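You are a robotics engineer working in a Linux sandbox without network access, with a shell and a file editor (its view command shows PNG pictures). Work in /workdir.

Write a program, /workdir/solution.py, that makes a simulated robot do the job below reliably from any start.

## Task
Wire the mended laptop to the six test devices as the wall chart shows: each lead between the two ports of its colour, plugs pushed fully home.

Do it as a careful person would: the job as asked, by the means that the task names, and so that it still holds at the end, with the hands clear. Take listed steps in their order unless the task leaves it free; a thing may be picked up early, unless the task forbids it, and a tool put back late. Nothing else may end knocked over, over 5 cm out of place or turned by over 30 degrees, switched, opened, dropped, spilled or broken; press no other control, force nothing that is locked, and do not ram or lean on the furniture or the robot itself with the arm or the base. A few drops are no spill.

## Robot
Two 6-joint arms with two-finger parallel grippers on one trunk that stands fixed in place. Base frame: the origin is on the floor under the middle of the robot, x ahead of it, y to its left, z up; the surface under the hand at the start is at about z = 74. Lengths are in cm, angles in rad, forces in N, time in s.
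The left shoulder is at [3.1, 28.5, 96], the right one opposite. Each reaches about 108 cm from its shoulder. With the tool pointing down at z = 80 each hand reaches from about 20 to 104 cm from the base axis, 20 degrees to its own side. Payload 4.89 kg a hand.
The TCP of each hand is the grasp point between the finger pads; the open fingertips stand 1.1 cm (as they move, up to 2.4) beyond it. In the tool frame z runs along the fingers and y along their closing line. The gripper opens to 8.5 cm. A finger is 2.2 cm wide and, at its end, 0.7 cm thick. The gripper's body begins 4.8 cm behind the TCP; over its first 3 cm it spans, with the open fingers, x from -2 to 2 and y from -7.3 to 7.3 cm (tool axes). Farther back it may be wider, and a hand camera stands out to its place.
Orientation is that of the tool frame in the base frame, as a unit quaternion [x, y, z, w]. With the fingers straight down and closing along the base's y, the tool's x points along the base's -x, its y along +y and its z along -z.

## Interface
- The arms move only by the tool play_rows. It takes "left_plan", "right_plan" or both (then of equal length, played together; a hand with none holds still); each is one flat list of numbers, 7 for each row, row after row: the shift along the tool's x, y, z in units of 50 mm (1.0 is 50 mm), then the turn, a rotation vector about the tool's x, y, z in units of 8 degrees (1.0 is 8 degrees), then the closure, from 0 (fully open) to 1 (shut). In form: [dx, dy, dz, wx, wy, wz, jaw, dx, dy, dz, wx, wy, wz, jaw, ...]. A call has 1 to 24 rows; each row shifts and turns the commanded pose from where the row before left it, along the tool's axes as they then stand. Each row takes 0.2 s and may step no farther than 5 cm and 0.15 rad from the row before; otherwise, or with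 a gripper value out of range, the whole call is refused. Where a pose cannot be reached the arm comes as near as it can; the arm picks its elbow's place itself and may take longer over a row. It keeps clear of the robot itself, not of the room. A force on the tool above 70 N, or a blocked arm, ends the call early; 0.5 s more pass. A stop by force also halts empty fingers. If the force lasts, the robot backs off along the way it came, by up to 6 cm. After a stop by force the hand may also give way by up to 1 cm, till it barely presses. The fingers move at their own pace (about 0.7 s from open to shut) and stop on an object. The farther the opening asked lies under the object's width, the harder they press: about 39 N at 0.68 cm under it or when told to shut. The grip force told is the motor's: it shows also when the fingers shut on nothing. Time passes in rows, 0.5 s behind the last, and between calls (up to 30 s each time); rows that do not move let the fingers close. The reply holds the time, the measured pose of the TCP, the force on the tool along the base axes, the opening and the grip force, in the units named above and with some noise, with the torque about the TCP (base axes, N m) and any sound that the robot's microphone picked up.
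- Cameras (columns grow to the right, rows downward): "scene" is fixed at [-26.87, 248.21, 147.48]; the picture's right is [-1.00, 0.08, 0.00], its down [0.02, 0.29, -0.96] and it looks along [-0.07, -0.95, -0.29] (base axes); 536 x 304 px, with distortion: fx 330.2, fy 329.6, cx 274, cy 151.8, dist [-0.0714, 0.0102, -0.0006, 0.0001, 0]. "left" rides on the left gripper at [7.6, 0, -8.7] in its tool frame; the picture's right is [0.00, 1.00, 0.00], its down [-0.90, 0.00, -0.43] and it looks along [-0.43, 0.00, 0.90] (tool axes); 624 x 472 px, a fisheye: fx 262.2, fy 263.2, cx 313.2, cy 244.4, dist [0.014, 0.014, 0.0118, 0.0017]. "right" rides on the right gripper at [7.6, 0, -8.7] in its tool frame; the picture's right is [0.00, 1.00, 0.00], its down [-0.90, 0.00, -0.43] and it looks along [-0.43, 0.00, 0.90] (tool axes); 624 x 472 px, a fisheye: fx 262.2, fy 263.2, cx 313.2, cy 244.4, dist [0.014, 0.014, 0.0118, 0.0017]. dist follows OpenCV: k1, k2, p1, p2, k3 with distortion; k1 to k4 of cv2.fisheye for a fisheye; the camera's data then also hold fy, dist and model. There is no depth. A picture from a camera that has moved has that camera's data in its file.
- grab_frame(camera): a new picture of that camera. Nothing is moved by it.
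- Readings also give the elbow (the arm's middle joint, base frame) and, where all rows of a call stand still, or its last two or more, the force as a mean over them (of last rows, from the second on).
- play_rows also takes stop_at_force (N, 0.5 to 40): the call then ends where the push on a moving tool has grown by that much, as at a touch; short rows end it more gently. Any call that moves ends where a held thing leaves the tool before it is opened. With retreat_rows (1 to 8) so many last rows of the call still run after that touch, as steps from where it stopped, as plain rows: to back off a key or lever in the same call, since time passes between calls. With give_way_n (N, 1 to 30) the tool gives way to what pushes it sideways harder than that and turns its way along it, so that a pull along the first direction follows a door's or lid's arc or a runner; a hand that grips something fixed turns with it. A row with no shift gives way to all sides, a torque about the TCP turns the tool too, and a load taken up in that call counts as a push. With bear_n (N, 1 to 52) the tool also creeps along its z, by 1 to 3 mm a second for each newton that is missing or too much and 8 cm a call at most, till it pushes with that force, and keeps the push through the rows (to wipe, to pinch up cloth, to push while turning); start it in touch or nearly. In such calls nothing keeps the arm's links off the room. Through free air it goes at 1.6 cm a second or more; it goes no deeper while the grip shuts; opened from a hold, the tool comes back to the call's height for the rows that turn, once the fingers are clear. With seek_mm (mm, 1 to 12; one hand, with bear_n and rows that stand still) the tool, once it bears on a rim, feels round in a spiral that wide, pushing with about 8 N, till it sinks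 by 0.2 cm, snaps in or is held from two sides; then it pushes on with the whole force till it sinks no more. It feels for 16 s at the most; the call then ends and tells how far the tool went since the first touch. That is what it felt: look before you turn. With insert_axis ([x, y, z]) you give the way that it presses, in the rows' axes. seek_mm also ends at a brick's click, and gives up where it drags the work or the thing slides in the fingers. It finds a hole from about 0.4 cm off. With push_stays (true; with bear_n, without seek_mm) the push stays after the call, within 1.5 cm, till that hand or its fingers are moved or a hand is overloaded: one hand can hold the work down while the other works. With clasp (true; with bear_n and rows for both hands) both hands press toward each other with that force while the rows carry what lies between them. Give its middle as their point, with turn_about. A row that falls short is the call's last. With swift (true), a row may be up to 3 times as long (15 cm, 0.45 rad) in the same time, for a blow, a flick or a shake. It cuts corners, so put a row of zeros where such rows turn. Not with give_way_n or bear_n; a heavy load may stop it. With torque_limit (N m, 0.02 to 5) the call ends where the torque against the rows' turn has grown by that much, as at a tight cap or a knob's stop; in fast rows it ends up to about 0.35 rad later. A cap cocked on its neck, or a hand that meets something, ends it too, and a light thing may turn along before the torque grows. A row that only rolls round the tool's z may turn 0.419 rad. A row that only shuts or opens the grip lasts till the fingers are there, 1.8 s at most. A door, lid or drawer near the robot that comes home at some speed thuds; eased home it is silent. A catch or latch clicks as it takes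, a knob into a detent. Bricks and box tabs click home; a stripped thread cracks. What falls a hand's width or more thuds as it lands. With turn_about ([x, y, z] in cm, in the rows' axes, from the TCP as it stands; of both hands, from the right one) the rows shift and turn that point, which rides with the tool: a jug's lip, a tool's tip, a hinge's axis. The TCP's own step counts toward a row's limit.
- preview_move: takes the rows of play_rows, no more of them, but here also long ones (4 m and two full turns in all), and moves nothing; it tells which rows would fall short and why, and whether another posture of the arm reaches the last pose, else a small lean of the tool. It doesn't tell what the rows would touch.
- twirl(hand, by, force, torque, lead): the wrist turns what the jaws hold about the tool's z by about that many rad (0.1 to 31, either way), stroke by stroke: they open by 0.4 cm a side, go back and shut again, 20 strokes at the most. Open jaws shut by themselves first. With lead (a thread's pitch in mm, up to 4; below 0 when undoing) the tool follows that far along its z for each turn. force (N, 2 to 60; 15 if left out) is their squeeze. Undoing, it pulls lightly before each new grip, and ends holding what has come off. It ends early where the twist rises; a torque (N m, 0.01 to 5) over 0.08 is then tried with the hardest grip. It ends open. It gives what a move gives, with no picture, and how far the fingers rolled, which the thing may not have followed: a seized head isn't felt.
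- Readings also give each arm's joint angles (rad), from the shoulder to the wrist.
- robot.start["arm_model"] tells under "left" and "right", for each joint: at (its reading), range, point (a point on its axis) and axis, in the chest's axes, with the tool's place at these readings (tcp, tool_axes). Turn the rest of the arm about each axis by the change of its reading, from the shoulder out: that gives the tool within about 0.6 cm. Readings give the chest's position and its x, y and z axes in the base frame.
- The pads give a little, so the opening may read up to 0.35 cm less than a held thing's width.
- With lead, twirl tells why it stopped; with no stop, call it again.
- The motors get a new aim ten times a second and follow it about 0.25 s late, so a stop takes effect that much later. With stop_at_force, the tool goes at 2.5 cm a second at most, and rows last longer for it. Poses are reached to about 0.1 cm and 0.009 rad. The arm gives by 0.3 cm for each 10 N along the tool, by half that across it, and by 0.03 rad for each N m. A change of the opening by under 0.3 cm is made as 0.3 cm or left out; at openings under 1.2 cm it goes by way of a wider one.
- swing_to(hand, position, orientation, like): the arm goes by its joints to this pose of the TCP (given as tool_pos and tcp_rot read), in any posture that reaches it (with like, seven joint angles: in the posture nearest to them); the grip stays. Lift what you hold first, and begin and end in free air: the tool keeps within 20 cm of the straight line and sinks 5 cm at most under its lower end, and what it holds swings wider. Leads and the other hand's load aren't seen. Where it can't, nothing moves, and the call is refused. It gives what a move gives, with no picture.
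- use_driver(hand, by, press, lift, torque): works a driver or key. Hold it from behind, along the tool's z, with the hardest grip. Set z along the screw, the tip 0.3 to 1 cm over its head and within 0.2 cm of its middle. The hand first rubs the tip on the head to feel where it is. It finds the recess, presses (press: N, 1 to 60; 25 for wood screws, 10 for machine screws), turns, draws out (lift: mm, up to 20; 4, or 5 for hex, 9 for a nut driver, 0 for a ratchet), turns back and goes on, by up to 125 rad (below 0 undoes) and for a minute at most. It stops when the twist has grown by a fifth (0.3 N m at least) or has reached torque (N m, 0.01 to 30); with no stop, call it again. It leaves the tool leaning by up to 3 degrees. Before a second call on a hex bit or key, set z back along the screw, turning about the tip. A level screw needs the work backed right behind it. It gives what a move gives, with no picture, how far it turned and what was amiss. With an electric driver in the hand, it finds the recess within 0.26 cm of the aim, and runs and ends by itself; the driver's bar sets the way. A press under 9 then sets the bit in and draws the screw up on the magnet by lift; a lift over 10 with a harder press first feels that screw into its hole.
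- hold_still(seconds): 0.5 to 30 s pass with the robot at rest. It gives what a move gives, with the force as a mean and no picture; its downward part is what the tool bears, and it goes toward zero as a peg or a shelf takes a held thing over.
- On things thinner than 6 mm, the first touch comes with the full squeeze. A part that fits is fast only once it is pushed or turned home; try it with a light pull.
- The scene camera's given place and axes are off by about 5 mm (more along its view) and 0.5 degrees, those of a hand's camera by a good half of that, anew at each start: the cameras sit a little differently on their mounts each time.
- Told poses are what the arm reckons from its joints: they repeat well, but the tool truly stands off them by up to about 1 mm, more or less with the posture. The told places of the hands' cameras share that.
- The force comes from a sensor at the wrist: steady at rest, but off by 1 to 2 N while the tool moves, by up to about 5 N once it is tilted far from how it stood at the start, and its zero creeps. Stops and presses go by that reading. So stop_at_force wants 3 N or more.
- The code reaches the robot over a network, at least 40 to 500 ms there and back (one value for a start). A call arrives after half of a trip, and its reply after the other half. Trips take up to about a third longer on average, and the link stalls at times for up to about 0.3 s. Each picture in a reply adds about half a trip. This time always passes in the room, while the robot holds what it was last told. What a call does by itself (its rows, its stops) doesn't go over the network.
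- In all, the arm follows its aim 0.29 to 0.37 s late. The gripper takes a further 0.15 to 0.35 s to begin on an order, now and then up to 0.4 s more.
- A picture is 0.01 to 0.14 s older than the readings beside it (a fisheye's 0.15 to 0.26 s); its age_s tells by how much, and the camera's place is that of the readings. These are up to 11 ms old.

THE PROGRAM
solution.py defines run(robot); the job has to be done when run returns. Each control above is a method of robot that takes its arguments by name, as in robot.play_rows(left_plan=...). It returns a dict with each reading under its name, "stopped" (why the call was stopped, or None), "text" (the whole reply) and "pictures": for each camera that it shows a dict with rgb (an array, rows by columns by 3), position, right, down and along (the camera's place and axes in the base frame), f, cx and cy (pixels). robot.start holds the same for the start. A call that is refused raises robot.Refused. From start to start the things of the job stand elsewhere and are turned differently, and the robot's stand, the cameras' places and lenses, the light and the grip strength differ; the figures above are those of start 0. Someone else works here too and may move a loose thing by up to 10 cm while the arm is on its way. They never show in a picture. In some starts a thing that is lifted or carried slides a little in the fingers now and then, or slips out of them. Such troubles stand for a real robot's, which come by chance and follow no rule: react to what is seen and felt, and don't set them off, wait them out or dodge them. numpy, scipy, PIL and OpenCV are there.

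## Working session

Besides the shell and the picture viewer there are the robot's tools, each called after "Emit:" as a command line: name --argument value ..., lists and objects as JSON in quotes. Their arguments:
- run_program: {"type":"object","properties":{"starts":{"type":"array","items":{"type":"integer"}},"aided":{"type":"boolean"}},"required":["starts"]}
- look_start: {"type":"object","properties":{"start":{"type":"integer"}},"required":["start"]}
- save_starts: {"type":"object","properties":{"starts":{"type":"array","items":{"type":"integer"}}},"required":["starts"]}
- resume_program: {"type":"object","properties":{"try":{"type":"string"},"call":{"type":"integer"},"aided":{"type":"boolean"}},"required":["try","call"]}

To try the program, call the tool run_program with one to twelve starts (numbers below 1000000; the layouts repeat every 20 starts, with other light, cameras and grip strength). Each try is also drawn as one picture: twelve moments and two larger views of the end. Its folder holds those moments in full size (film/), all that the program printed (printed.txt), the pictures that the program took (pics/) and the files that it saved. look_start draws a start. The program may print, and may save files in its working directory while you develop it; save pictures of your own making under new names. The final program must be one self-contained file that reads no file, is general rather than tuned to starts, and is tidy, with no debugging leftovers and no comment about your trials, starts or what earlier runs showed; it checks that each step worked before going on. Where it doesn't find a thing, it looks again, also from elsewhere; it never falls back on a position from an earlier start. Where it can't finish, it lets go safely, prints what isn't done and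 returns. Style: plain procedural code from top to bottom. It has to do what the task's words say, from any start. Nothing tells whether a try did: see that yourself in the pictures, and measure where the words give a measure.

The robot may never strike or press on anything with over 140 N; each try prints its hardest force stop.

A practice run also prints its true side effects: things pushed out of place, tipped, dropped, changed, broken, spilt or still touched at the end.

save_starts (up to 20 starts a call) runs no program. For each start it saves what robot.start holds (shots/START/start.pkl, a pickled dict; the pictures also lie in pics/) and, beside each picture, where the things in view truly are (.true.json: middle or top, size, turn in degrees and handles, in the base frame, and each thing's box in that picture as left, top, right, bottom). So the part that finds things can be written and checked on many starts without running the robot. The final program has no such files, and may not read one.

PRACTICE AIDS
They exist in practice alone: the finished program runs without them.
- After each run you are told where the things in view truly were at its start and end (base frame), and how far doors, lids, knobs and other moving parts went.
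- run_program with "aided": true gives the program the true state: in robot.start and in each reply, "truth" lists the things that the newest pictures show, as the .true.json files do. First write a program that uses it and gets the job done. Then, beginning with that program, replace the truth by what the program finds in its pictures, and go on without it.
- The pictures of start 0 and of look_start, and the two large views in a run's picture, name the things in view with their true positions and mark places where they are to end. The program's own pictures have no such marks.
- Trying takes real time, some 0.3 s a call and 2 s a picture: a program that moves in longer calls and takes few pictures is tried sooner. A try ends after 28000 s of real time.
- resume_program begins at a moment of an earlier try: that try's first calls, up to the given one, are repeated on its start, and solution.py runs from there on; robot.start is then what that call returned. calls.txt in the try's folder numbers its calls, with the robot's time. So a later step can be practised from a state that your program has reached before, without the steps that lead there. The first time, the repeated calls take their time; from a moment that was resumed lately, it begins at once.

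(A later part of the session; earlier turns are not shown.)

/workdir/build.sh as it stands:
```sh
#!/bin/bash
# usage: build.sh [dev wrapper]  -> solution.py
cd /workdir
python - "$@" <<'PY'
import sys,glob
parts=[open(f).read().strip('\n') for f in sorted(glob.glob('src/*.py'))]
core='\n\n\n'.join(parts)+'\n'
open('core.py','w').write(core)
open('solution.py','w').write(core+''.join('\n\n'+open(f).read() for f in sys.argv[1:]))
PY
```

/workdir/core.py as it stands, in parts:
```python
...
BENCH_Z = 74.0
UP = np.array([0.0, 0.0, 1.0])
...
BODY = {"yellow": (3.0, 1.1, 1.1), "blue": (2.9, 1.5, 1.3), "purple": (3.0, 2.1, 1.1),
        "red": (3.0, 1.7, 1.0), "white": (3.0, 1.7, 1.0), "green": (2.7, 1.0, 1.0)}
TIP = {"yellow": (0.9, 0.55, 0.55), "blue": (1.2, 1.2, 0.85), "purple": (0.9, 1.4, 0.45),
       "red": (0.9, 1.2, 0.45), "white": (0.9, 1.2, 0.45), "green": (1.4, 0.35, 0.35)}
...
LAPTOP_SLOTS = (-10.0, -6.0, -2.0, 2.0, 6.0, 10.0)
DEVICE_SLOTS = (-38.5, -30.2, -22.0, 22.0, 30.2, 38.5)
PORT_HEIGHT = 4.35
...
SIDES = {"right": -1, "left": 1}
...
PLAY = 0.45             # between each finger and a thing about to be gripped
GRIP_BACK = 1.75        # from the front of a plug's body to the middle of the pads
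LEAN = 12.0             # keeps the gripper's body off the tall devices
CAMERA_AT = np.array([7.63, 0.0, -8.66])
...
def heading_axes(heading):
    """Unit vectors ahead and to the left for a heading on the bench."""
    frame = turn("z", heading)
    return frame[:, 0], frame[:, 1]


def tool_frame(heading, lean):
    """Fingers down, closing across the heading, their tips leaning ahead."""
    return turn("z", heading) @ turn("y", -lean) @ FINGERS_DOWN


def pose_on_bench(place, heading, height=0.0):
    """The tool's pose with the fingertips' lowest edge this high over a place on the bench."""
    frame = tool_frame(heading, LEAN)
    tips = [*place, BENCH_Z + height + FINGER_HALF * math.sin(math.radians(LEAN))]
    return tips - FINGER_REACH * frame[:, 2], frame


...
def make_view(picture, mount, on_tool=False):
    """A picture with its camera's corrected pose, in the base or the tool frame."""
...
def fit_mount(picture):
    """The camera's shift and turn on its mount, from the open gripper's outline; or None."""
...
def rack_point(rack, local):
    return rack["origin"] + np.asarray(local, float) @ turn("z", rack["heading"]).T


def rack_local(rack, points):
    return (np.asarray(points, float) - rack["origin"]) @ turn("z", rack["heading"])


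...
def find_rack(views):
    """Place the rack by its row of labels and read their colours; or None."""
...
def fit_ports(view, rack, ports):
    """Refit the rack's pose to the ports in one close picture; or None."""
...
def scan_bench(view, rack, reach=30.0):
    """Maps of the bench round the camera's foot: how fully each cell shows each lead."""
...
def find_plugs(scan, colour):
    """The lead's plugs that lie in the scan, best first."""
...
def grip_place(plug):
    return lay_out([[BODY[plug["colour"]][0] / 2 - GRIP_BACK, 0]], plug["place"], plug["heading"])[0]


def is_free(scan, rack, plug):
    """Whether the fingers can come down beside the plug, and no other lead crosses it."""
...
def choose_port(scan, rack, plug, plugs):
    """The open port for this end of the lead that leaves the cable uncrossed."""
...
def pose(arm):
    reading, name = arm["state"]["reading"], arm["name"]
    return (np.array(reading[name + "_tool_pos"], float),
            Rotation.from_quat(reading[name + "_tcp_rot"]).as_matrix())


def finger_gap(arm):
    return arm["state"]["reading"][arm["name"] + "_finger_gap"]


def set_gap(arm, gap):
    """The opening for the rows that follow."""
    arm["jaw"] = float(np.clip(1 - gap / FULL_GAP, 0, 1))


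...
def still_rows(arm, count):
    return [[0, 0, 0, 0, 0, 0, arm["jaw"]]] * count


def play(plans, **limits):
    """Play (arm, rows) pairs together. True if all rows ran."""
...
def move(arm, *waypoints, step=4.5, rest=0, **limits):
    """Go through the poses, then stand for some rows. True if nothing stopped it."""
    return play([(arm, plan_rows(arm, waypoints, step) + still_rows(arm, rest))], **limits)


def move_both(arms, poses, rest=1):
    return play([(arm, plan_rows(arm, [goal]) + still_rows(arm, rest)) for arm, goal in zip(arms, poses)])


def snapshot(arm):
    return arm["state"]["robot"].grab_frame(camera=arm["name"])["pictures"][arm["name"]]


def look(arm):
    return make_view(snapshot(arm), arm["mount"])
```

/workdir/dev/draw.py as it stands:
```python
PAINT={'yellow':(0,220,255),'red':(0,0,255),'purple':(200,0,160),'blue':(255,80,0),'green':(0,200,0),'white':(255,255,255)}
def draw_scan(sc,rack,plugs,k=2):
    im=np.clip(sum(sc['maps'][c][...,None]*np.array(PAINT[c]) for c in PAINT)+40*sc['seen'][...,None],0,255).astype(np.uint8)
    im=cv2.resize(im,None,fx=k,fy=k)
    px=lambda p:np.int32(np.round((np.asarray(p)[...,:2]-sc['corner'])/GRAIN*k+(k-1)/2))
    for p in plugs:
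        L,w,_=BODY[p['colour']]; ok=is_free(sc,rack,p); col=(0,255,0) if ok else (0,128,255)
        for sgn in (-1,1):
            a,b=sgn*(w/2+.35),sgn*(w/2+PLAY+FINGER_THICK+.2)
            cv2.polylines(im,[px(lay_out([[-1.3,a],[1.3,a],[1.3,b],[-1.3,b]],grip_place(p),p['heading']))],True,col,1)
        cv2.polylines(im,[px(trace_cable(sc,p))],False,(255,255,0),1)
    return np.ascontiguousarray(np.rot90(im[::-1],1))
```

View /workdir/v/m.png

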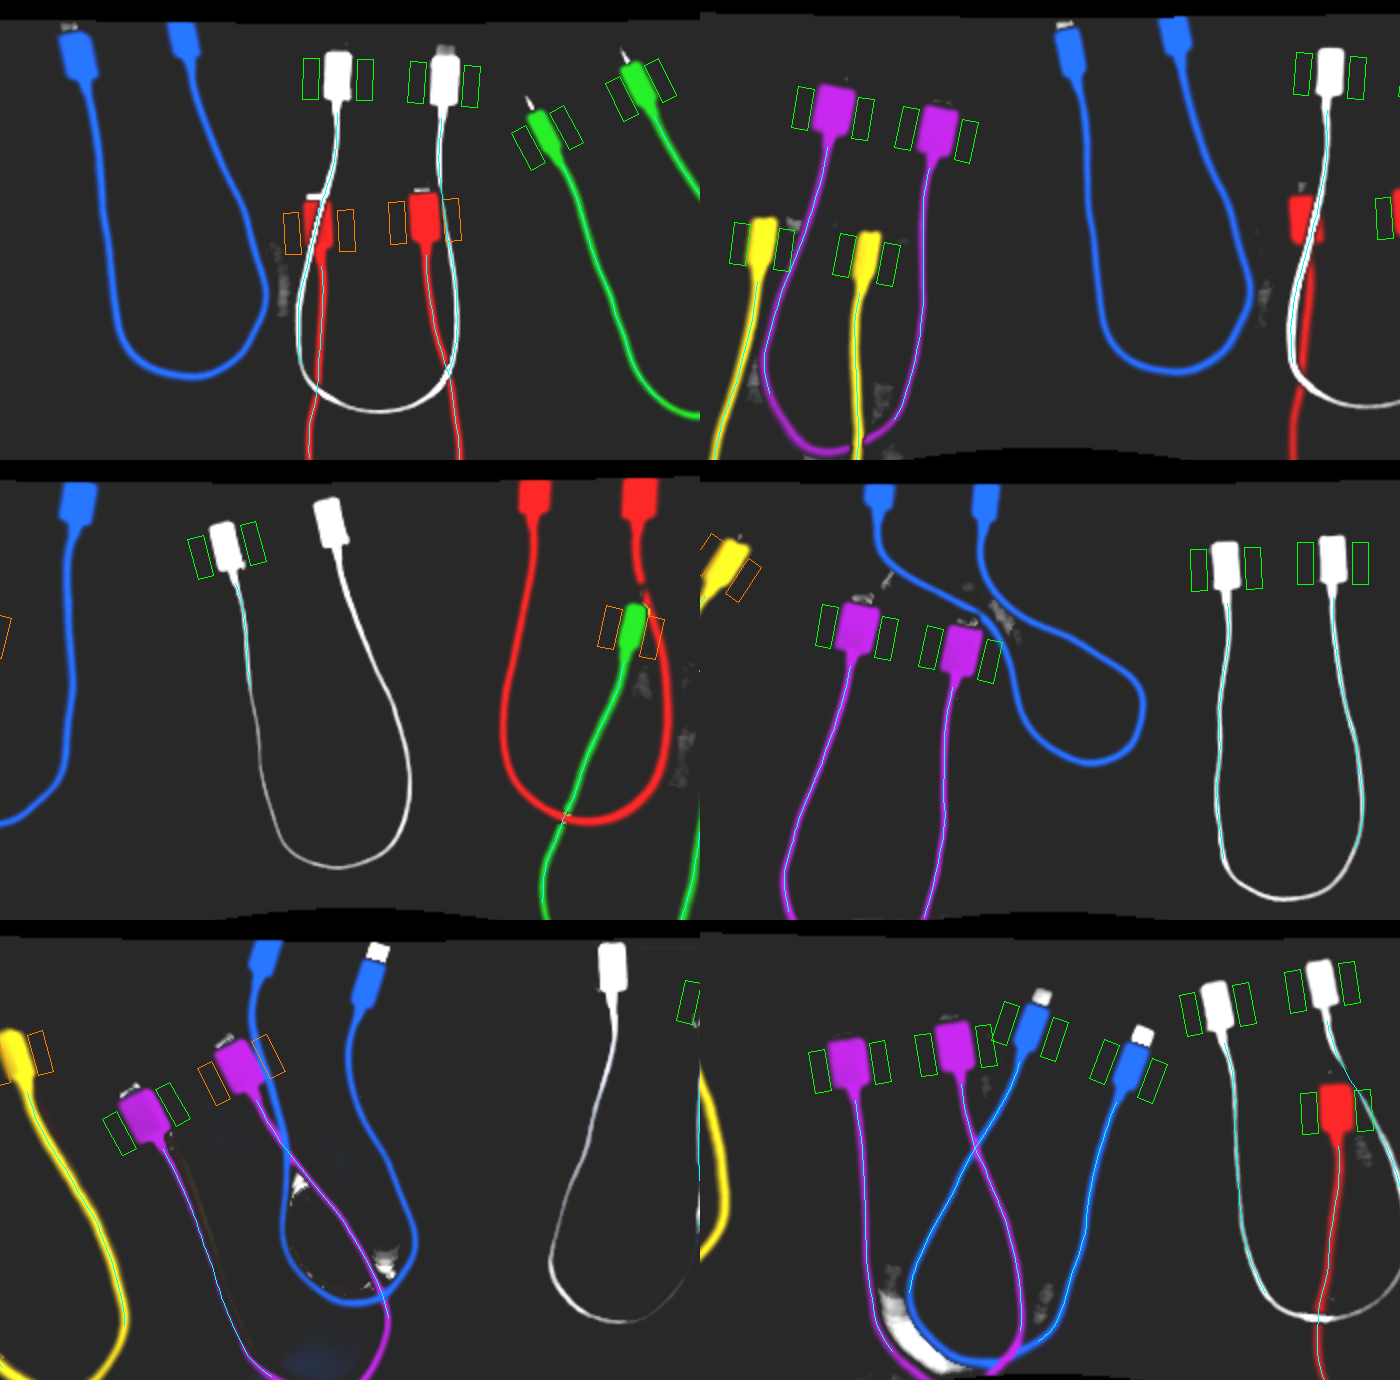

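```bash
cd /workdir
cat > src/f_job.py <<'EOF'
# -------------------------------------------------------------------- survey

def park(arm):
    position, frame = pose(arm)
    move(arm, ([*position[:2], max(position[2], 94.0)], frame), ([50.0, 45.0 * arm["side"], 98.0], tool_frame(0, 0)))


def survey_rack(arms):
    """Calibrate both cameras and find the rack; or None."""
    for x, y, z, lean in ((52, 24, 98, 45), (46, 20, 100, 48), (56, 28, 97, 40), (42, 26, 104, 42)):
        move_both(arms, [([x, y * arm["side"], z], tool_frame(0, lean)) for arm in arms])
        pictures = [snapshot(arm) for arm in arms]
        for arm, picture in zip(arms, pictures):
            if arm["mount"] is None:
                arm["mount"] = fit_mount(picture)
        if all(arm["mount"] is not None for arm in arms):
            rack = find_rack([make_view(picture, arm["mount"]) for arm, picture in zip(arms, pictures)])
            if rack:
                return rack
    return None


def measure_ports(arm, rack):
    """Place the ports on this hand's side as this hand sees them from close by."""
    for slots, middle in ((LAPTOP_SLOTS, 4.0), (DEVICE_SLOTS, 30.2)):
        middle *= arm["side"]
        near = [port for port in rack["ports"] if port["slot"] in slots and abs(port["slot"] - middle) < 15]
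        for back, aside, lean in ((4.5, 0, 32), (5.5, 1.5, 36), (4.5, -1.5, 30), (6.5, 0, 40)):
            goal, frame = rack_point(rack, [-back, middle + aside, 8.5]), tool_frame(rack["heading"], lean)
            move(arm, (goal + [-3, 0, 8], frame), (goal, frame), rest=2)
            fitted = fit_ports(look(arm), rack, near)
            move(arm, (goal + [-3, 0, 8], frame))
            if fitted:
                for port in near:
                    if port["colour"] in arm["colours"]:
                        port["place"] = rack_point(fitted, [0, port["slot"], PORT_HEIGHT])
                break


def open_ports(arm, rack):
    return [port for port in rack["ports"]
            if port["colour"] in arm["colours"] and port["place"] is not None and not port["filled"]]


def look_down(arm, rack, foot, height):
    """Scan the bench from above a place, and list the loose plugs that are this hand's."""
    frame = tool_frame(rack["heading"], -8)
    goal = np.array([*foot[:2], BENCH_Z + height]) - frame @ CAMERA_AT
    position, held_frame = pose(arm)
    move(arm, ([*position[:2], max(position[2], goal[2] - 3)], held_frame), (goal, frame), rest=1)
    scan = scan_bench(look(arm), rack)
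    wanted = [port["colour"] for port in open_ports(arm, rack)]
    plugs = [plug for colour in arm["colours"] if colour in wanted
             for plug in find_plugs(scan, colour)[:wanted.count(colour)]]
    for plug in plugs:
        plug["free"] = is_free(scan, rack, plug)
        plug["port"] = choose_port(scan, rack, plug, plugs)
    return scan, plugs


def effort(rack, plug):
    """Free plugs come first, then first ends, and those near the rack that later cables would cover."""
    x, y, _ = rack_local(rack, [*plug["place"], BENCH_Z])
    second = any(port["filled"] for port in rack["ports"] if port["colour"] == plug["colour"])
    return 1000 * (not plug["free"]) + 30 * second + abs(x) + 0.5 * abs(y - plug["port"]["slot"])


def next_plug(arm, rack):
    """The best plug to take now, seen from right above it, with that scan; or None, None."""
    loose = []
    for x, y in ((-8, 22), (-8, 38), (-8, 6), (-24, 34), (-24, 10), (-8, -10), (-24, -10), (-16, 50)):
        plugs = look_down(arm, rack, rack_point(rack, [x, y * arm["side"], 0]), 32)[1]
        loose += [plug for plug in plugs
                  if all(np.linalg.norm(plug["place"] - other["place"]) > 1.5 for other in loose)]
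        if len(loose) >= len(open_ports(arm, rack)) or (x < -8 and loose):
            break
    if not loose:
        return None, None
    guess = min(loose, key=lambda plug: effort(rack, plug))
    scan, plugs = look_down(arm, rack, guess["place"] - [2, 0], 24)
    plugs = [plug for plug in plugs if np.linalg.norm(plug["place"] - guess["place"]) < 8]
    return (min(plugs, key=lambda plug: effort(rack, plug)), scan) if plugs else (None, None)


# ------------------------------------------------------------------ handling

def come_down(arm, place, heading, gap):
    """Lower the fingers round a place until they touch. How high over the bench that is."""
    goal, frame = pose_on_bench(place, heading)
    set_gap(arm, gap)
    move(arm, ([*goal[:2], pose(arm)[0][2]], frame), (goal + 2.0 * UP, frame), rest=1)
    if move(arm, (goal + 0.6 * UP, frame), step=0.5, stop_at_force=5):
        move(arm, (goal - 0.3 * UP, frame), step=0.1, stop_at_force=3.5)
    return pose(arm)[0][2] - goal[2]


def grip_plug(arm, plug):
    """Grip a plug where it lies. Its front's place in the tool frame; or None."""
    length, width, height = BODY[plug["colour"]]
    landing = come_down(arm, grip_place(plug), plug["heading"], width + 2 * PLAY)
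    if landing > 0.25:
        return None
    position, frame = pose(arm)
    move(arm, (position + 0.04 * UP, frame))
    set_gap(arm, 0)
    play([(arm, still_rows(arm, 2))])
    if abs(finger_gap(arm) - width) > 0.25:
        return None
    goal, frame = pose_on_bench(np.zeros(2), 0, 0.04)
    return frame.T @ (np.array([GRIP_BACK, 0, BENCH_Z + height / 2]) - goal)


def let_go(arm):
    """Open a little, back off along the fingers, and rise."""
    set_gap(arm, finger_gap(arm) + 2 * PLAY)
    play([(arm, still_rows(arm, 2))])
    position, frame = pose(arm)
    clear = position - 3.0 * frame[:, 2]
    move(arm, (clear, frame), (clear + 6.0 * UP, frame))


def pose_at_port(rack, port, front, distance):
    """The tool's pose with the held plug's tip this far before the port."""
    frame = tool_frame(rack["heading"], LEAN)
    ahead = heading_axes(rack["heading"])[0]
    return port["place"] - (TIP[port["colour"]][0] + distance) * ahead - frame @ front, frame


def carry(arm, rack, port, front):
    """Bring the held plug before its port, low and well out from the rack. True if nothing caught."""
    position, frame = pose(arm)
    x, y, z = rack_local(rack, position)
    staging, level = pose_at_port(rack, port, front, 7.0)
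    out = rack_point(rack, [min(x, rack_local(rack, staging)[0]), y, z + 4.0])
    return move(arm, (position + 2.0 * UP, frame), (out, frame), (staging + 1.0 * UP, level),
                pose_at_port(rack, port, front, 1.0), step=2.0, stop_at_force=10)


def push_home(arm, rack, port, front):
    near, frame = pose_at_port(rack, port, front, 0.5)
    move(arm, (near, frame), rest=2)
    move(arm, (near, frame), rest=2)
    look(arm)
    axis = frame.T @ heading_axes(rack["heading"])[0]
    home = pose_at_port(rack, port, front, -TIP[port["colour"]][0])[0]
    move(arm, (home + 0.3 * frame @ axis, frame), step=0.1, stop_at_force=5)
    play([(arm, still_rows(arm, 3))], bear_n=45, seek_mm=5, insert_axis=[float(v) for v in axis])
    look(arm)
    return (home - pose(arm)[0]) @ (frame @ axis) < 0.3


def wire_one(arm, rack):
    plug, scan = next_plug(arm, rack)
    if plug is None or not plug["free"]:
        return False
    front = grip_plug(arm, plug)
    if front is not None:
        look(arm)
        if carry(arm, rack, plug["port"], front):
            plug["port"]["filled"] = push_home(arm, rack, plug["port"], front)
    let_go(arm)
    return True


def run(robot):
    state = {"robot": robot, "reading": robot.start}
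    arms = [{"name": name, "side": side, "state": state, "jaw": 0.0, "mount": None} for name, side in SIDES.items()]
    rack = survey_rack(arms)
    if rack is None:
        print("Not done: the rack of devices was not found.")
        return
    for arm in arms:
        arm["colours"] = [port["colour"] for port in rack["ports"]
                          if port["slot"] in DEVICE_SLOTS and port["slot"] * arm["side"] > 0]
        park(arm)
    for arm in arms:
        measure_ports(arm, rack)
        for _ in range(9):
            if not open_ports(arm, rack) or not wire_one(arm, rack):
                break
        park(arm)
EOF
cat > dev/log.py <<'EOF'
# ---- development logging
import pickle, time as _time
_LOG = open('log.txt', 'w')
_REC = []
np.set_printoptions(precision=2, suppress=True, linewidth=200)
def _say(*a):
    print(*a, file=_LOG, flush=True)
class _Spy:
    def __init__(s, robot):
        s.robot, s.start, s.Refused, s.n = robot, robot.start, robot.Refused, 0
    def __getattr__(s, name):
        def call(**kw):
            s.n += 1
            r = getattr(s.robot, name)(**kw)
            if name == 'grab_frame':
                _say(f'  #{s.n} pic {kw["camera"]}')
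                if r.get('truth'): _REC.append(('truth', s.n, r['truth']))
            elif name != 'preview_move':
                h = 'left' if 'left_plan' in kw else kw.get('hand', 'right')
                lim = {k: v for k, v in kw.items() if 'plan' not in k and k != 'insert_axis'}
                _say(f'  #{s.n} t={r["t"]:.1f} {h[0]} n={len(kw.get(h + "_plan", [])) // 7} {lim or ""} p={np.array(r[h + "_tool_pos"])} F={np.array(r[h + "_ft_force"])} T={np.array(r[h + "_torque"])} gap={r[h + "_finger_gap"]} {r["stopped"] or ""}')
                if 'seek_mm' in kw or 'sound' in r['text'] or 'heard' in r['text']:
                    _say('     TEXT', ' | '.join(l for l in r['text'].split('\n') if not l.startswith(('left', 'right', 'chest', 't:'))))
            return r
        return call
def _short(v):
    if isinstance(v, dict):
        if 'maps' in v: return 'scan'
        if 'rgb' in v: return 'view'
        if 'ports' in v: return f'rack({v["origin"]},{v["heading"]:.2f})'
        if 'jaw' in v: return v['name']
        if 'slot' in v: return f'port({v["colour"]},{v["slot"]},{v["place"]})'
        if 'fit' in v: return f'plug({v["colour"]},{v["place"]},{v["heading"]:.0f},fit={v["fit"]:.2f},free={v.get("free")},to={v.get("port", {}).get("slot")})'
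    if isinstance(v, (list, tuple)): return '[' + ', '.join(_short(x) for x in v) + ']'
    if isinstance(v, float): return f'{v:.2f}'
    return str(v)
def _trace(name):
    f = globals()[name]
    def g(*a, **k):
        if name in _ENTER: _say('>', name, _short([x for x in a if not (isinstance(x, dict) and ('ports' in x or 'maps' in x))]))
        r = f(*a, **k)
        _say('<', name, _short(r))
        return r
    globals()[name] = g
_ENTER = ('grip_plug', 'push_home', 'pull_free', 'put_down', 'carry')
for _n in 'survey_rack fit_ports look_down next_plug come_down grip_plug carry push_home pull_free put_down check_ports held_shift is_seated find_pinch'.split():
    if _n in globals(): _trace(_n)
_run = run
def run(robot):
    try:
        _run(_Spy(robot))
    finally:
        pickle.dump(_REC, open('rec.pkl', 'wb'))
EOF
./build.sh dev/log.py; python -c "import core"
```

```text
(no output)
```

Emit:
run_program --starts '[0,1,2,5]'

```text
start 0: the program ran to its end; ended at 613 s after 255 calls; force stops 1, the hardest at 70 N; side effects: none; picture: runs/008_start0/film.png
truly, at the start (base frame, cm): yellow lead middle [49.7, 21.4, 74.3]; yellow plug middle [62.5, 23.6, 74.5], turned -65.0 degrees; yellow plug middle [59.8, 29.6, 74.5], turned -65.0 degrees; blue lead middle [52.5, 0.0, 74.4]; blue plug middle [65.3, -3.2, 74.7], turned -94.0 degrees; blue plug middle [65.2, 3.0, 74.6], turned -87.0 degrees; purple lead middle [49.3, 11.3, 74.4]; purple plug middle [61.2, 8.3, 74.5], turned -87.0 degrees; purple plug middle [62.5, 14.3, 74.5], turned -83.0 degrees; red lead middle [47.0, -25.2, 74.3]; red plug middle [60.0, -24.5, 74.5], turned -101.0 degrees; red plug middle [58.7, -30.9, 74.5], turned -101.0 degrees; white lead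 middle [55.3, -6.3, 74.3]; white plug middle [67.7, -10.3, 74.5], turned -120.0 degrees; white plug middle [64.1, -15.8, 74.5], turned -121.0 degrees; green lead middle [49.2, -43.4, 74.3]
truly, at the end (base frame, cm): yellow lead middle [61.2, 15.2, 76.3]; yellow plug middle [71.7, 1.0, 78.3], turned -90.0 degrees; yellow plug middle [71.7, 29.5, 78.3], turned -89.0 degrees; blue lead middle [59.7, 4.7, 75.9]; blue plug middle [72.0, -3.0, 78.3], turned -90.0 degrees; blue plug middle [72.0, 13.0, 78.3], turned -90.0 degrees; purple lead middle [61.2, 7.1, 76.2]; purple plug middle [71.7, -7.0, 78.3], turned -90.0 degrees; purple plug middle [71.7, 21.2, 78.3], turned -90.0 degrees; red lead middle [61.2, -25.1, 76.2]; red plug middle [71.7, -11.0, 78.3], turned -90.0 degrees; white lead middle [59.6, -22.7, 75.9]; white plug middle [71.7, -15.0, 78.3], turned -90.0 degrees; white plug middle [71.7, -31.0, 78.3], turned -90.0 degrees; green lead middle [61.3, -33.3, 76.2]; green plug middle [72.0, -19.0, 78.3], turned -90.0 degrees

start 1: the program ran to its end; ended at 587 s after 247 calls; force stops 1, the hardest at 70 N; side effects: none; picture: runs/008_start1/film.png
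truly, at the start (base frame, cm): yellow lead middle [42.0, 21.8, 74.4]; yellow plug middle [54.1, 16.8, 74.5], turned -99.0 degrees; yellow plug middle [54.9, 23.3, 74.5], turned -98.0 degrees; blue lead middle [55.1, -1.7, 74.3]; blue plug middle [68.3, -2.3, 74.6], turned -78.0 degrees; blue plug middle [66.9, 4.2, 74.6], turned -78.0 degrees; purple lead middle [50.1, 18.0, 74.3]; purple plug middle [61.8, 12.4, 74.5], turned -101.0 degrees; purple plug middle [63.1, 18.8, 74.5], turned -101.0 degrees; red lead middle [44.0, -14.8, 74.3]; red plug middle [56.4, -10.6, 74.5], turned -86.0 degrees; red plug middle [56.8, -17.2, 74.5], turned -86.0 degrees; white lead middle [52.9, -14.5, 74.7]; white plug middle [65.5, -11.9, 74.5], turned -92.0 degrees; white plug middle [65.3, -18.5, 74.5], turned -92.0 degrees; green lead middle [52.4, -33.4, 74.3]
truly, at the end (base frame, cm): yellow lead middle [61.6, 18.8, 76.3]; yellow plug middle [71.7, 6.0, 78.3], turned -90.0 degrees; yellow plug middle [71.7, 34.4, 78.3], turned -88.0 degrees; blue lead middle [59.7, 9.8, 75.9]; blue plug middle [72.0, 2.0, 78.3], turned -90.0 degrees; blue plug middle [72.0, 18.0, 78.3], turned -90.0 degrees; purple lead middle [61.7, 13.8, 76.2]; purple plug middle [71.7, -2.0, 78.3], turned -90.0 degrees; purple plug middle [71.6, 26.3, 78.3], turned -92.0 degrees; red lead middle [61.2, -20.2, 76.1]; red plug middle [71.7, -6.0, 78.3], turned -89.0 degrees; white lead middle [67.2, -12.8, 77.7]; white plug middle [71.2, -9.9, 78.1], turned -94.0 degrees; green lead middle [61.2, -28.3, 76.0]; green plug middle [71.8, -14.0, 78.3], turned -90.0 degrees; green plug middle [72.0, -42.5, 78.3], turned -90.0 degrees

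start 2: the program ran to its end; ended at 442 s after 202 calls; force stops 1, the hardest at 74 N; side effects: none; picture: runs/008_start2/film.png
truly, at the start (base frame, cm): yellow lead middle [59.0, 22.7, 74.3]; yellow plug middle [70.6, 16.9, 74.5], turned -102.0 degrees; yellow plug middle [72.0, 23.3, 74.5], turned -102.0 degrees; blue lead middle [60.5, -0.3, 74.3]; blue plug middle [72.5, -5.7, 74.6], turned -100.0 degrees; blue plug middle [73.7, 0.8, 74.6], turned -100.0 degrees; purple lead middle [52.8, 6.5, 74.4]; purple plug middle [64.7, 1.2, 74.5], turned -100.0 degrees; purple plug middle [65.8, 7.7, 74.5], turned -99.0 degrees; red lead middle [60.6, -37.3, 74.3]; red plug middle [73.2, -34.0, 74.5], turned -93.0 degrees; red plug middle [72.8, -40.6, 74.5], turned -93.0 degrees; white lead middle [58.0, -20.9, 74.3]; white plug middle [69.5, -14.9, 74.5], turned -77.0 degrees; white plug middle [71.0, -21.3, 74.5], turned -77.0 degrees; green lead middle [51.6, -40.3, 74.3]
truly, at the end (base frame, cm): yellow lead middle [61.9, 24.0, 75.3]; yellow plug middle [70.6, 16.9, 74.5], turned -100.0 degrees; yellow plug middle [76.7, 24.5, 78.4], turned -90.0 degrees; blue lead middle [64.8, 0.1, 75.8]; blue plug middle [77.0, -8.0, 78.3], turned -91.0 degrees; blue plug middle [77.0, 8.0, 78.3], turned -90.0 degrees; purple lead middle [65.4, 3.1, 76.1]; purple plug middle [76.0, -11.4, 77.9], turned -104.0 degrees; purple plug middle [76.7, 16.1, 78.3], turned -89.0 degrees; red lead middle [66.6, -31.9, 76.5]; red plug middle [76.7, -16.0, 78.4], turned -90.0 degrees; red plug middle [76.6, -44.2, 78.3], turned -89.0 degrees; white lead middle [61.7, -20.8, 75.2]; white plug middle [76.3, -20.0, 78.3], turned -91.0 degrees; white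 plug middle [71.1, -21.3, 74.5], turned -72.0 degrees; green lead middle [64.6, -46.8, 75.4]

start 5: the program ran to its end; ended at 475 s after 215 calls; force stops 1, the hardest at 70 N; side effects: none; picture: runs/008_start5/film.png
truly, at the start (base frame, cm): yellow lead middle [57.0, 11.7, 74.4]; yellow plug middle [69.7, 15.0, 74.6], turned -62.0 degrees; yellow plug middle [66.3, 20.5, 74.6], turned -62.0 degrees; blue lead middle [65.1, -2.1, 74.5]; blue plug middle [78.1, -3.3, 74.6], turned -81.0 degrees; blue plug middle [77.1, 3.3, 74.6], turned -81.0 degrees; purple lead middle [60.2, 13.3, 74.4]; purple plug middle [68.7, 3.4, 74.5], turned -124.0 degrees; purple plug middle [72.4, 8.9, 74.5], turned -125.0 degrees; red lead middle [62.5, -36.4, 74.3]; red plug middle [72.7, -28.3, 74.5], turned -66.0 degrees; red plug middle [75.4, -34.3, 74.5], turned -66.0 degrees; white lead middle [59.0, -12.9, 74.3]; white plug middle [71.9, -14.8, 74.5], turned -113.0 degrees; white plug middle [69.3, -20.9, 74.5], turned -113.0 degrees; green lead middle [53.7, -42.6, 74.4]
truly, at the end (base frame, cm): yellow lead middle [63.2, 1.3, 74.6]; yellow plug middle [69.1, 13.8, 74.5], turned -16.0 degrees; yellow plug middle [67.2, 11.2, 74.6], turned -7.0 degrees; blue lead middle [70.1, -2.2, 76.3]; blue plug middle [82.0, -8.0, 78.3], turned -90.0 degrees; blue plug middle [82.0, 8.0, 78.3], turned -90.0 degrees; purple lead middle [71.3, 2.8, 76.2]; purple plug middle [81.7, -12.0, 78.4], turned -90.0 degrees; purple plug middle [81.7, 16.2, 78.3], turned -90.0 degrees; red lead middle [71.8, -32.1, 76.3]; red plug middle [81.7, -16.0, 78.3], turned -90.0 degrees; red plug middle [81.7, -44.2, 78.3], turned -90.0 degrees; white lead middle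 [69.6, -27.8, 76.0]; white plug middle [81.7, -20.0, 78.3], turned -90.0 degrees; white plug middle [81.7, -36.0, 78.3], turned -90.0 degrees; green lead middle [71.6, -37.0, 76.3]
```

```bash
cd /workdir && head -75 runs/008_start0/log.txt | cut -c1-260
```

```text
  #1 t=2.2 l n=7  p=[52.01 23.98 97.94] F=[ 2.6  0.5 -1.5] T=[-0.05  0.12  0.02] gap=8.53 
  #2 pic right
  #3 pic left
< survey_rack rack([73.25 -9.   74.  ],0.00)
  #4 t=6.3 r n=7  p=[ 49.92 -45.03  98.1 ] F=[-0.4 -0.1  0. ] T=[ 0.01 -0.03 -0.02] gap=8.53 
  #5 t=8.7 l n=7  p=[49.96 44.96 98.09] F=[-0.2 -0.8  0.2] T=[ 0.09 -0.03  0.02] gap=8.53 
  #6 t=12.5 r n=13  p=[ 68.8  -13.03  82.37] F=[1.4 1.3 0.1] T=[-0.18  0.18 -0.09] gap=8.53 
  #7 pic right
< fit_ports rack([73.1  -9.02 74.05],-0.09)
  #8 t=14.6 r n=2  p=[ 65.72 -13.    90.46] F=[ 1.4  1.9 -0.4] T=[-0.23  0.14 -0.16] gap=8.53 
  #9 t=17.6 r n=10  p=[ 68.78 -39.23  82.5 ] F=[1.1 1.6 0. ] T=[-0.2   0.13 -0.12] gap=8.53 
  #10 pic right
< fit_ports rack([73.18 -9.   74.05],-0.12)
  #11 t=19.8 r n=2  p=[ 65.74 -39.21  90.5 ] F=[ 1.2  1.4 -0.2] T=[-0.19  0.14 -0.12] gap=8.53 
  #12 t=22.4 r n=8  p=[ 71.62 -31.02  96.29] F=[-1.  -0.8  0.3] T=[ 0.11 -0.14 -0.02] gap=8.53 
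  #13 pic right
< look_down [scan, [plug(red,[ 58.68 -30.89],-12,fit=0.87,free=True,to=-30.2), plug(red,[ 59.97 -24.42],-11,fit=0.84,free=True,to=-2.0), plug(green,[ 61.31 -48.08],-8,fit=0.88,free=True,to=-38.5), plug(green,[ 62.06 -41.54],-6,fit=0.87,free=True,to=-10.0), plu
  #14 t=25.7 r n=6  p=[ 71.65 -47.02  96.38] F=[-0.6 -0.2  0.3] T=[ 0.03 -0.08  0.  ] gap=8.53 
  #15 pic right
< look_down [scan, [plug(red,[ 58.6  -30.85],-12,fit=0.85,free=True,to=-30.2), plug(red,[ 59.91 -24.38],-11,fit=0.82,free=True,to=-2.0), plug(green,[ 62.01 -41.5 ],-5,fit=0.85,free=True,to=-10.0), plug(green,[ 61.29 -48.1 ],-8,fit=0.88,free=True,to=-38.5)]]
  #16 t=29.6 r n=10  p=[ 71.45 -14.98  96.4 ] F=[-0.5 -0.7  0. ] T=[ 0.1  -0.07 -0.02] gap=8.53 
  #17 pic right
< look_down [scan, [plug(red,[ 58.71 -30.9 ],-13,fit=0.85,free=True,to=-30.2), plug(red,[ 60.   -24.44],-11,fit=0.84,free=True,to=-2.0), plug(green,[ 62.06 -41.49],-6,fit=0.80,free=True,to=-38.5), plug(white,[ 64.22 -15.87],-32,fit=0.83,free=True,to=-22.0), pl
  #18 t=32.4 r n=5  p=[72.17 -9.97 88.35] F=[-0.9 -0.9  0.7] T=[ 0.12 -0.14 -0.01] gap=8.53 
  #19 pic right
< look_down [scan, [plug(red,[ 59.98 -24.46],-11,fit=0.84,free=True,to=-2.0), plug(red,[ 58.66 -30.89],-12,fit=0.77,free=True,to=-30.2), plug(white,[ 67.7 -10.3],-29,fit=0.90,free=True,to=-6.0), plug(white,[ 64.1  -15.92],-33,fit=0.86,free=True,to=-22.0)]]
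< next_plug [plug(white,[ 67.7 -10.3],-29,fit=0.90,free=True,to=-6.0), scan]
> grip_plug [right, plug(white,[ 67.7 -10.3],-29,fit=0.90,free=True,to=-6.0)]
  #20 t=36.0 r n=9  p=[ 66.99 -10.01  78.58] F=[0.1 0.7 0.5] T=[-0.1   0.03 -0.02] gap=2.56 
  #21 t=37.6 r n=3 {'stop_at_force': 5} p=[67.14 -9.91 77.24] F=[0.3 0.6 0.8] T=[-0.08  0.06 -0.02] gap=2.56 
  #22 t=40.5 r n=10 {'stop_at_force': 3.5} p=[67.02 -9.9  76.62] F=[0.3 0.6 0.5] T=[-0.1   0.05 -0.02] gap=2.56 stopped in row 9 (right hand): the force on the tool changed by as much as was asked; the commanded pose now lies on the row's line, as far along as
< come_down 0.02
  #23 t=41.8 r n=1  p=[67.02 -9.89 76.62] F=[0.3 0.7 0.5] T=[-0.09  0.08 -0.02] gap=2.56 
  #24 t=43.6 r n=2  p=[67.02 -9.96 76.67] F=[0.  0.8 0.2] T=[-0.12  0.01 -0.03] gap=1.68 
< grip_plug [-1.76  0.    2.56]
  #25 pic right
> carry [right, port(white,-6.0,[ 73.09 -15.02  78.4 ]), [-1.76  0.    2.56]]
  #26 t=52.5 r n=12 {'stop_at_force': 10} p=[ 68.97 -14.93  80.51] F=[ 0.4  0.6 -0.3] T=[-0.1   0.07 -0.02] gap=1.68 
< carry True
> push_home [right, port(white,-6.0,[ 73.09 -15.02  78.4 ]), [-1.76  0.    2.56]]
  #27 t=54.2 r n=3  p=[ 69.37 -15.09  80.52] F=[0.5 0.8 0.1] T=[-0.12  0.08 -0.03] gap=1.68 
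  #28 t=55.8 r n=3  p=[ 69.47 -14.98  80.62] F=[ 0.4  0.6 -0.2] T=[-0.1   0.07 -0.03] gap=1.68 
  #29 pic right
  #30 t=60.1 r n=17 {'stop_at_force': 5} p=[ 70.39 -15.01  80.43] F=[ 2.1  0.3 -1.1] T=[-0.01  0.05 -0.02] gap=1.68 stopped in row 13 (right hand): the force on the tool changed by as much as was asked; the commanded pose now lies on the row's line, as far alo
  #31 t=68.8 r n=3 {'bear_n': 45, 'seek_mm': 5} p=[ 72.07 -14.96  80.39] F=[-4.4  0.2  2.9] T=[ 0.02 -0.03 -0.02] gap=1.68 stopped in row 3 (right hand): it sank and bears again, or is held from two sides; the commanded pose is now the measured one
     TEXT the right tool went since the first touch: [1.64, 0.01, -0.06] | heard: snap | stopped in row 3 (right hand): it sank and bears again, or is held from two sides; the commanded pose is now the measured one
  #32 pic right
< push_home True
  #33 t=71.8 r n=2  p=[ 72.07 -14.96  80.39] F=[-0.4 -0.1  0.3] T=[ 0.02 -0.06 -0.02] gap=2.56 
  #34 t=73.5 r n=3  p=[ 72.06 -14.89  89.34] F=[-0.5  0.  -0.1] T=[ 0.02 -0.06 -0.02] gap=2.6 
  #35 t=75.7 r n=6  p=[ 71.58 -31.01  96.33] F=[-0.4 -0.3  0.2] T=[ 0.06 -0.06 -0.02] gap=2.6 
  #36 pic right
< look_down [scan, [plug(red,[ 58.61 -30.9 ],-13,fit=0.87,free=True,to=-30.2), plug(red,[ 59.95 -24.43],-11,fit=0.85,free=True,to=-2.0), plug(green,[ 62.01 -41.55],-6,fit=0.86,free=True,to=-10.0), plug(green,[ 61.29 -48.09],-8,fit=0.87,free=True,to=-38.5), plu
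  #37 t=78.9 r n=7  p=[ 65.56 -48.11  88.38] F=[-0.4 -0.6  0.2] T=[ 0.09 -0.05 -0.02] gap=2.56 
  #38 pic right
< look_down [scan, [plug(red,[ 58.64 -30.86],-13,fit=0.79,free=True,to=-30.2), plug(red,[ 59.98 -24.42],-12,fit=0.75,free=False,to=-2.0), plug(green,[ 62.05 -41.48],-5,fit=0.85,free=True,to=-10.0), plug(green,[ 61.33 -48.1 ],-7,fit=0.87,free=True,to=-38.5)]]
< next_plug [plug(green,[ 61.33 -48.1 ],-7,fit=0.87,free=True,to=-38.5), scan]
> grip_plug [right, plug(green,[ 61.33 -48.1 ],-7,fit=0.87,free=True,to=-38.5)]
  #39 t=82.0 r n=7  p=[ 60.44 -47.95  78.54] F=[0.1 0.6 0.4] T=[-0.08  0.02 -0.03] gap=1.88 
  #40 t=83.7 r n=3 {'stop_at_force': 5} p=[ 60.46 -47.94  77.28] F=[0.6 0.3 0.2] T=[-0.05  0.09  0.  ] gap=1.88 
  #41 t=86.2 r n=10 {'stop_at_force': 3.5} p=[ 60.46 -47.94  76.62] F=[0.3 0.3 0.3] T=[-0.06  0.04 -0.01] gap=1.88 stopped in row 8 (right hand): the force on the tool changed by as much as was asked; the commanded pose now lies on the row's line, as far along
< come_down 0.02
  #42 t=87.4 r n=1  p=[ 60.45 -47.94  76.62] F=[0.3 0.3 0.3] T=[-0.04  0.06 -0.01] gap=1.88 
  #43 t=89.4 r n=2  p=[ 60.49 -48.05  76.64] F=[0.4 0.4 0.5] T=[-0.1   0.06 -0.02] gap=1.0 
< grip_plug [-1.76  0.    2.56]
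  #44 pic right
> carry [right, port(green,-38.5,[ 73.11 -47.5   78.4 ]), [-1.76  0.    2.56]]
  #45 t=96.1 r n=8 {'stop_at_force': 10} p=[ 68.42 -47.49  80.55] F=[0.2 0.6 0. ] T=[-0.1   0.04 -0.02] gap=1.0 
< carry True
> push_home [right, port(green,-38.5,[ 73.11 -47.5   78.4 ]), [-1.76  0.    2.56]]
  #46 t=97.7 r n=3  p=[ 68.97 -47.42  80.57] F=[ 0.4  1.  -0.4] T=[-0.15  0.05 -0.03] gap=1.0 
  #47 t=99.3 r n=3  p=[ 68.95 -47.52  80.58] F=[ 0.2  0.7 -0.2] T=[-0.11  0.04 -0.03] gap=1.0 
  #48 pic right
  #49 t=105.0 r n=23 {'stop_at_force': 5} p=[ 70.47 -47.51  80.46] F=[ 1.2  0.8 -0.3] T=[-0.1   0.06 -0.02] gap=1.0 stopped in row 20 (right hand): the force on the tool changed by as much as was asked; the commanded pose now lies on the row's line, as far alo
  #50 t=111.9 r n=3 {'bear_n': 45, 'seek_mm': 5} p=[ 71.79 -47.48  80.46] F=[-1.1 -1.   1.6] T=[-0.06  0.   -0.04] gap=1.0 stopped in row 3 (right hand): the force on the tool passed its limit at 70 N (the readings are from after the stop); the commanded pose 
```

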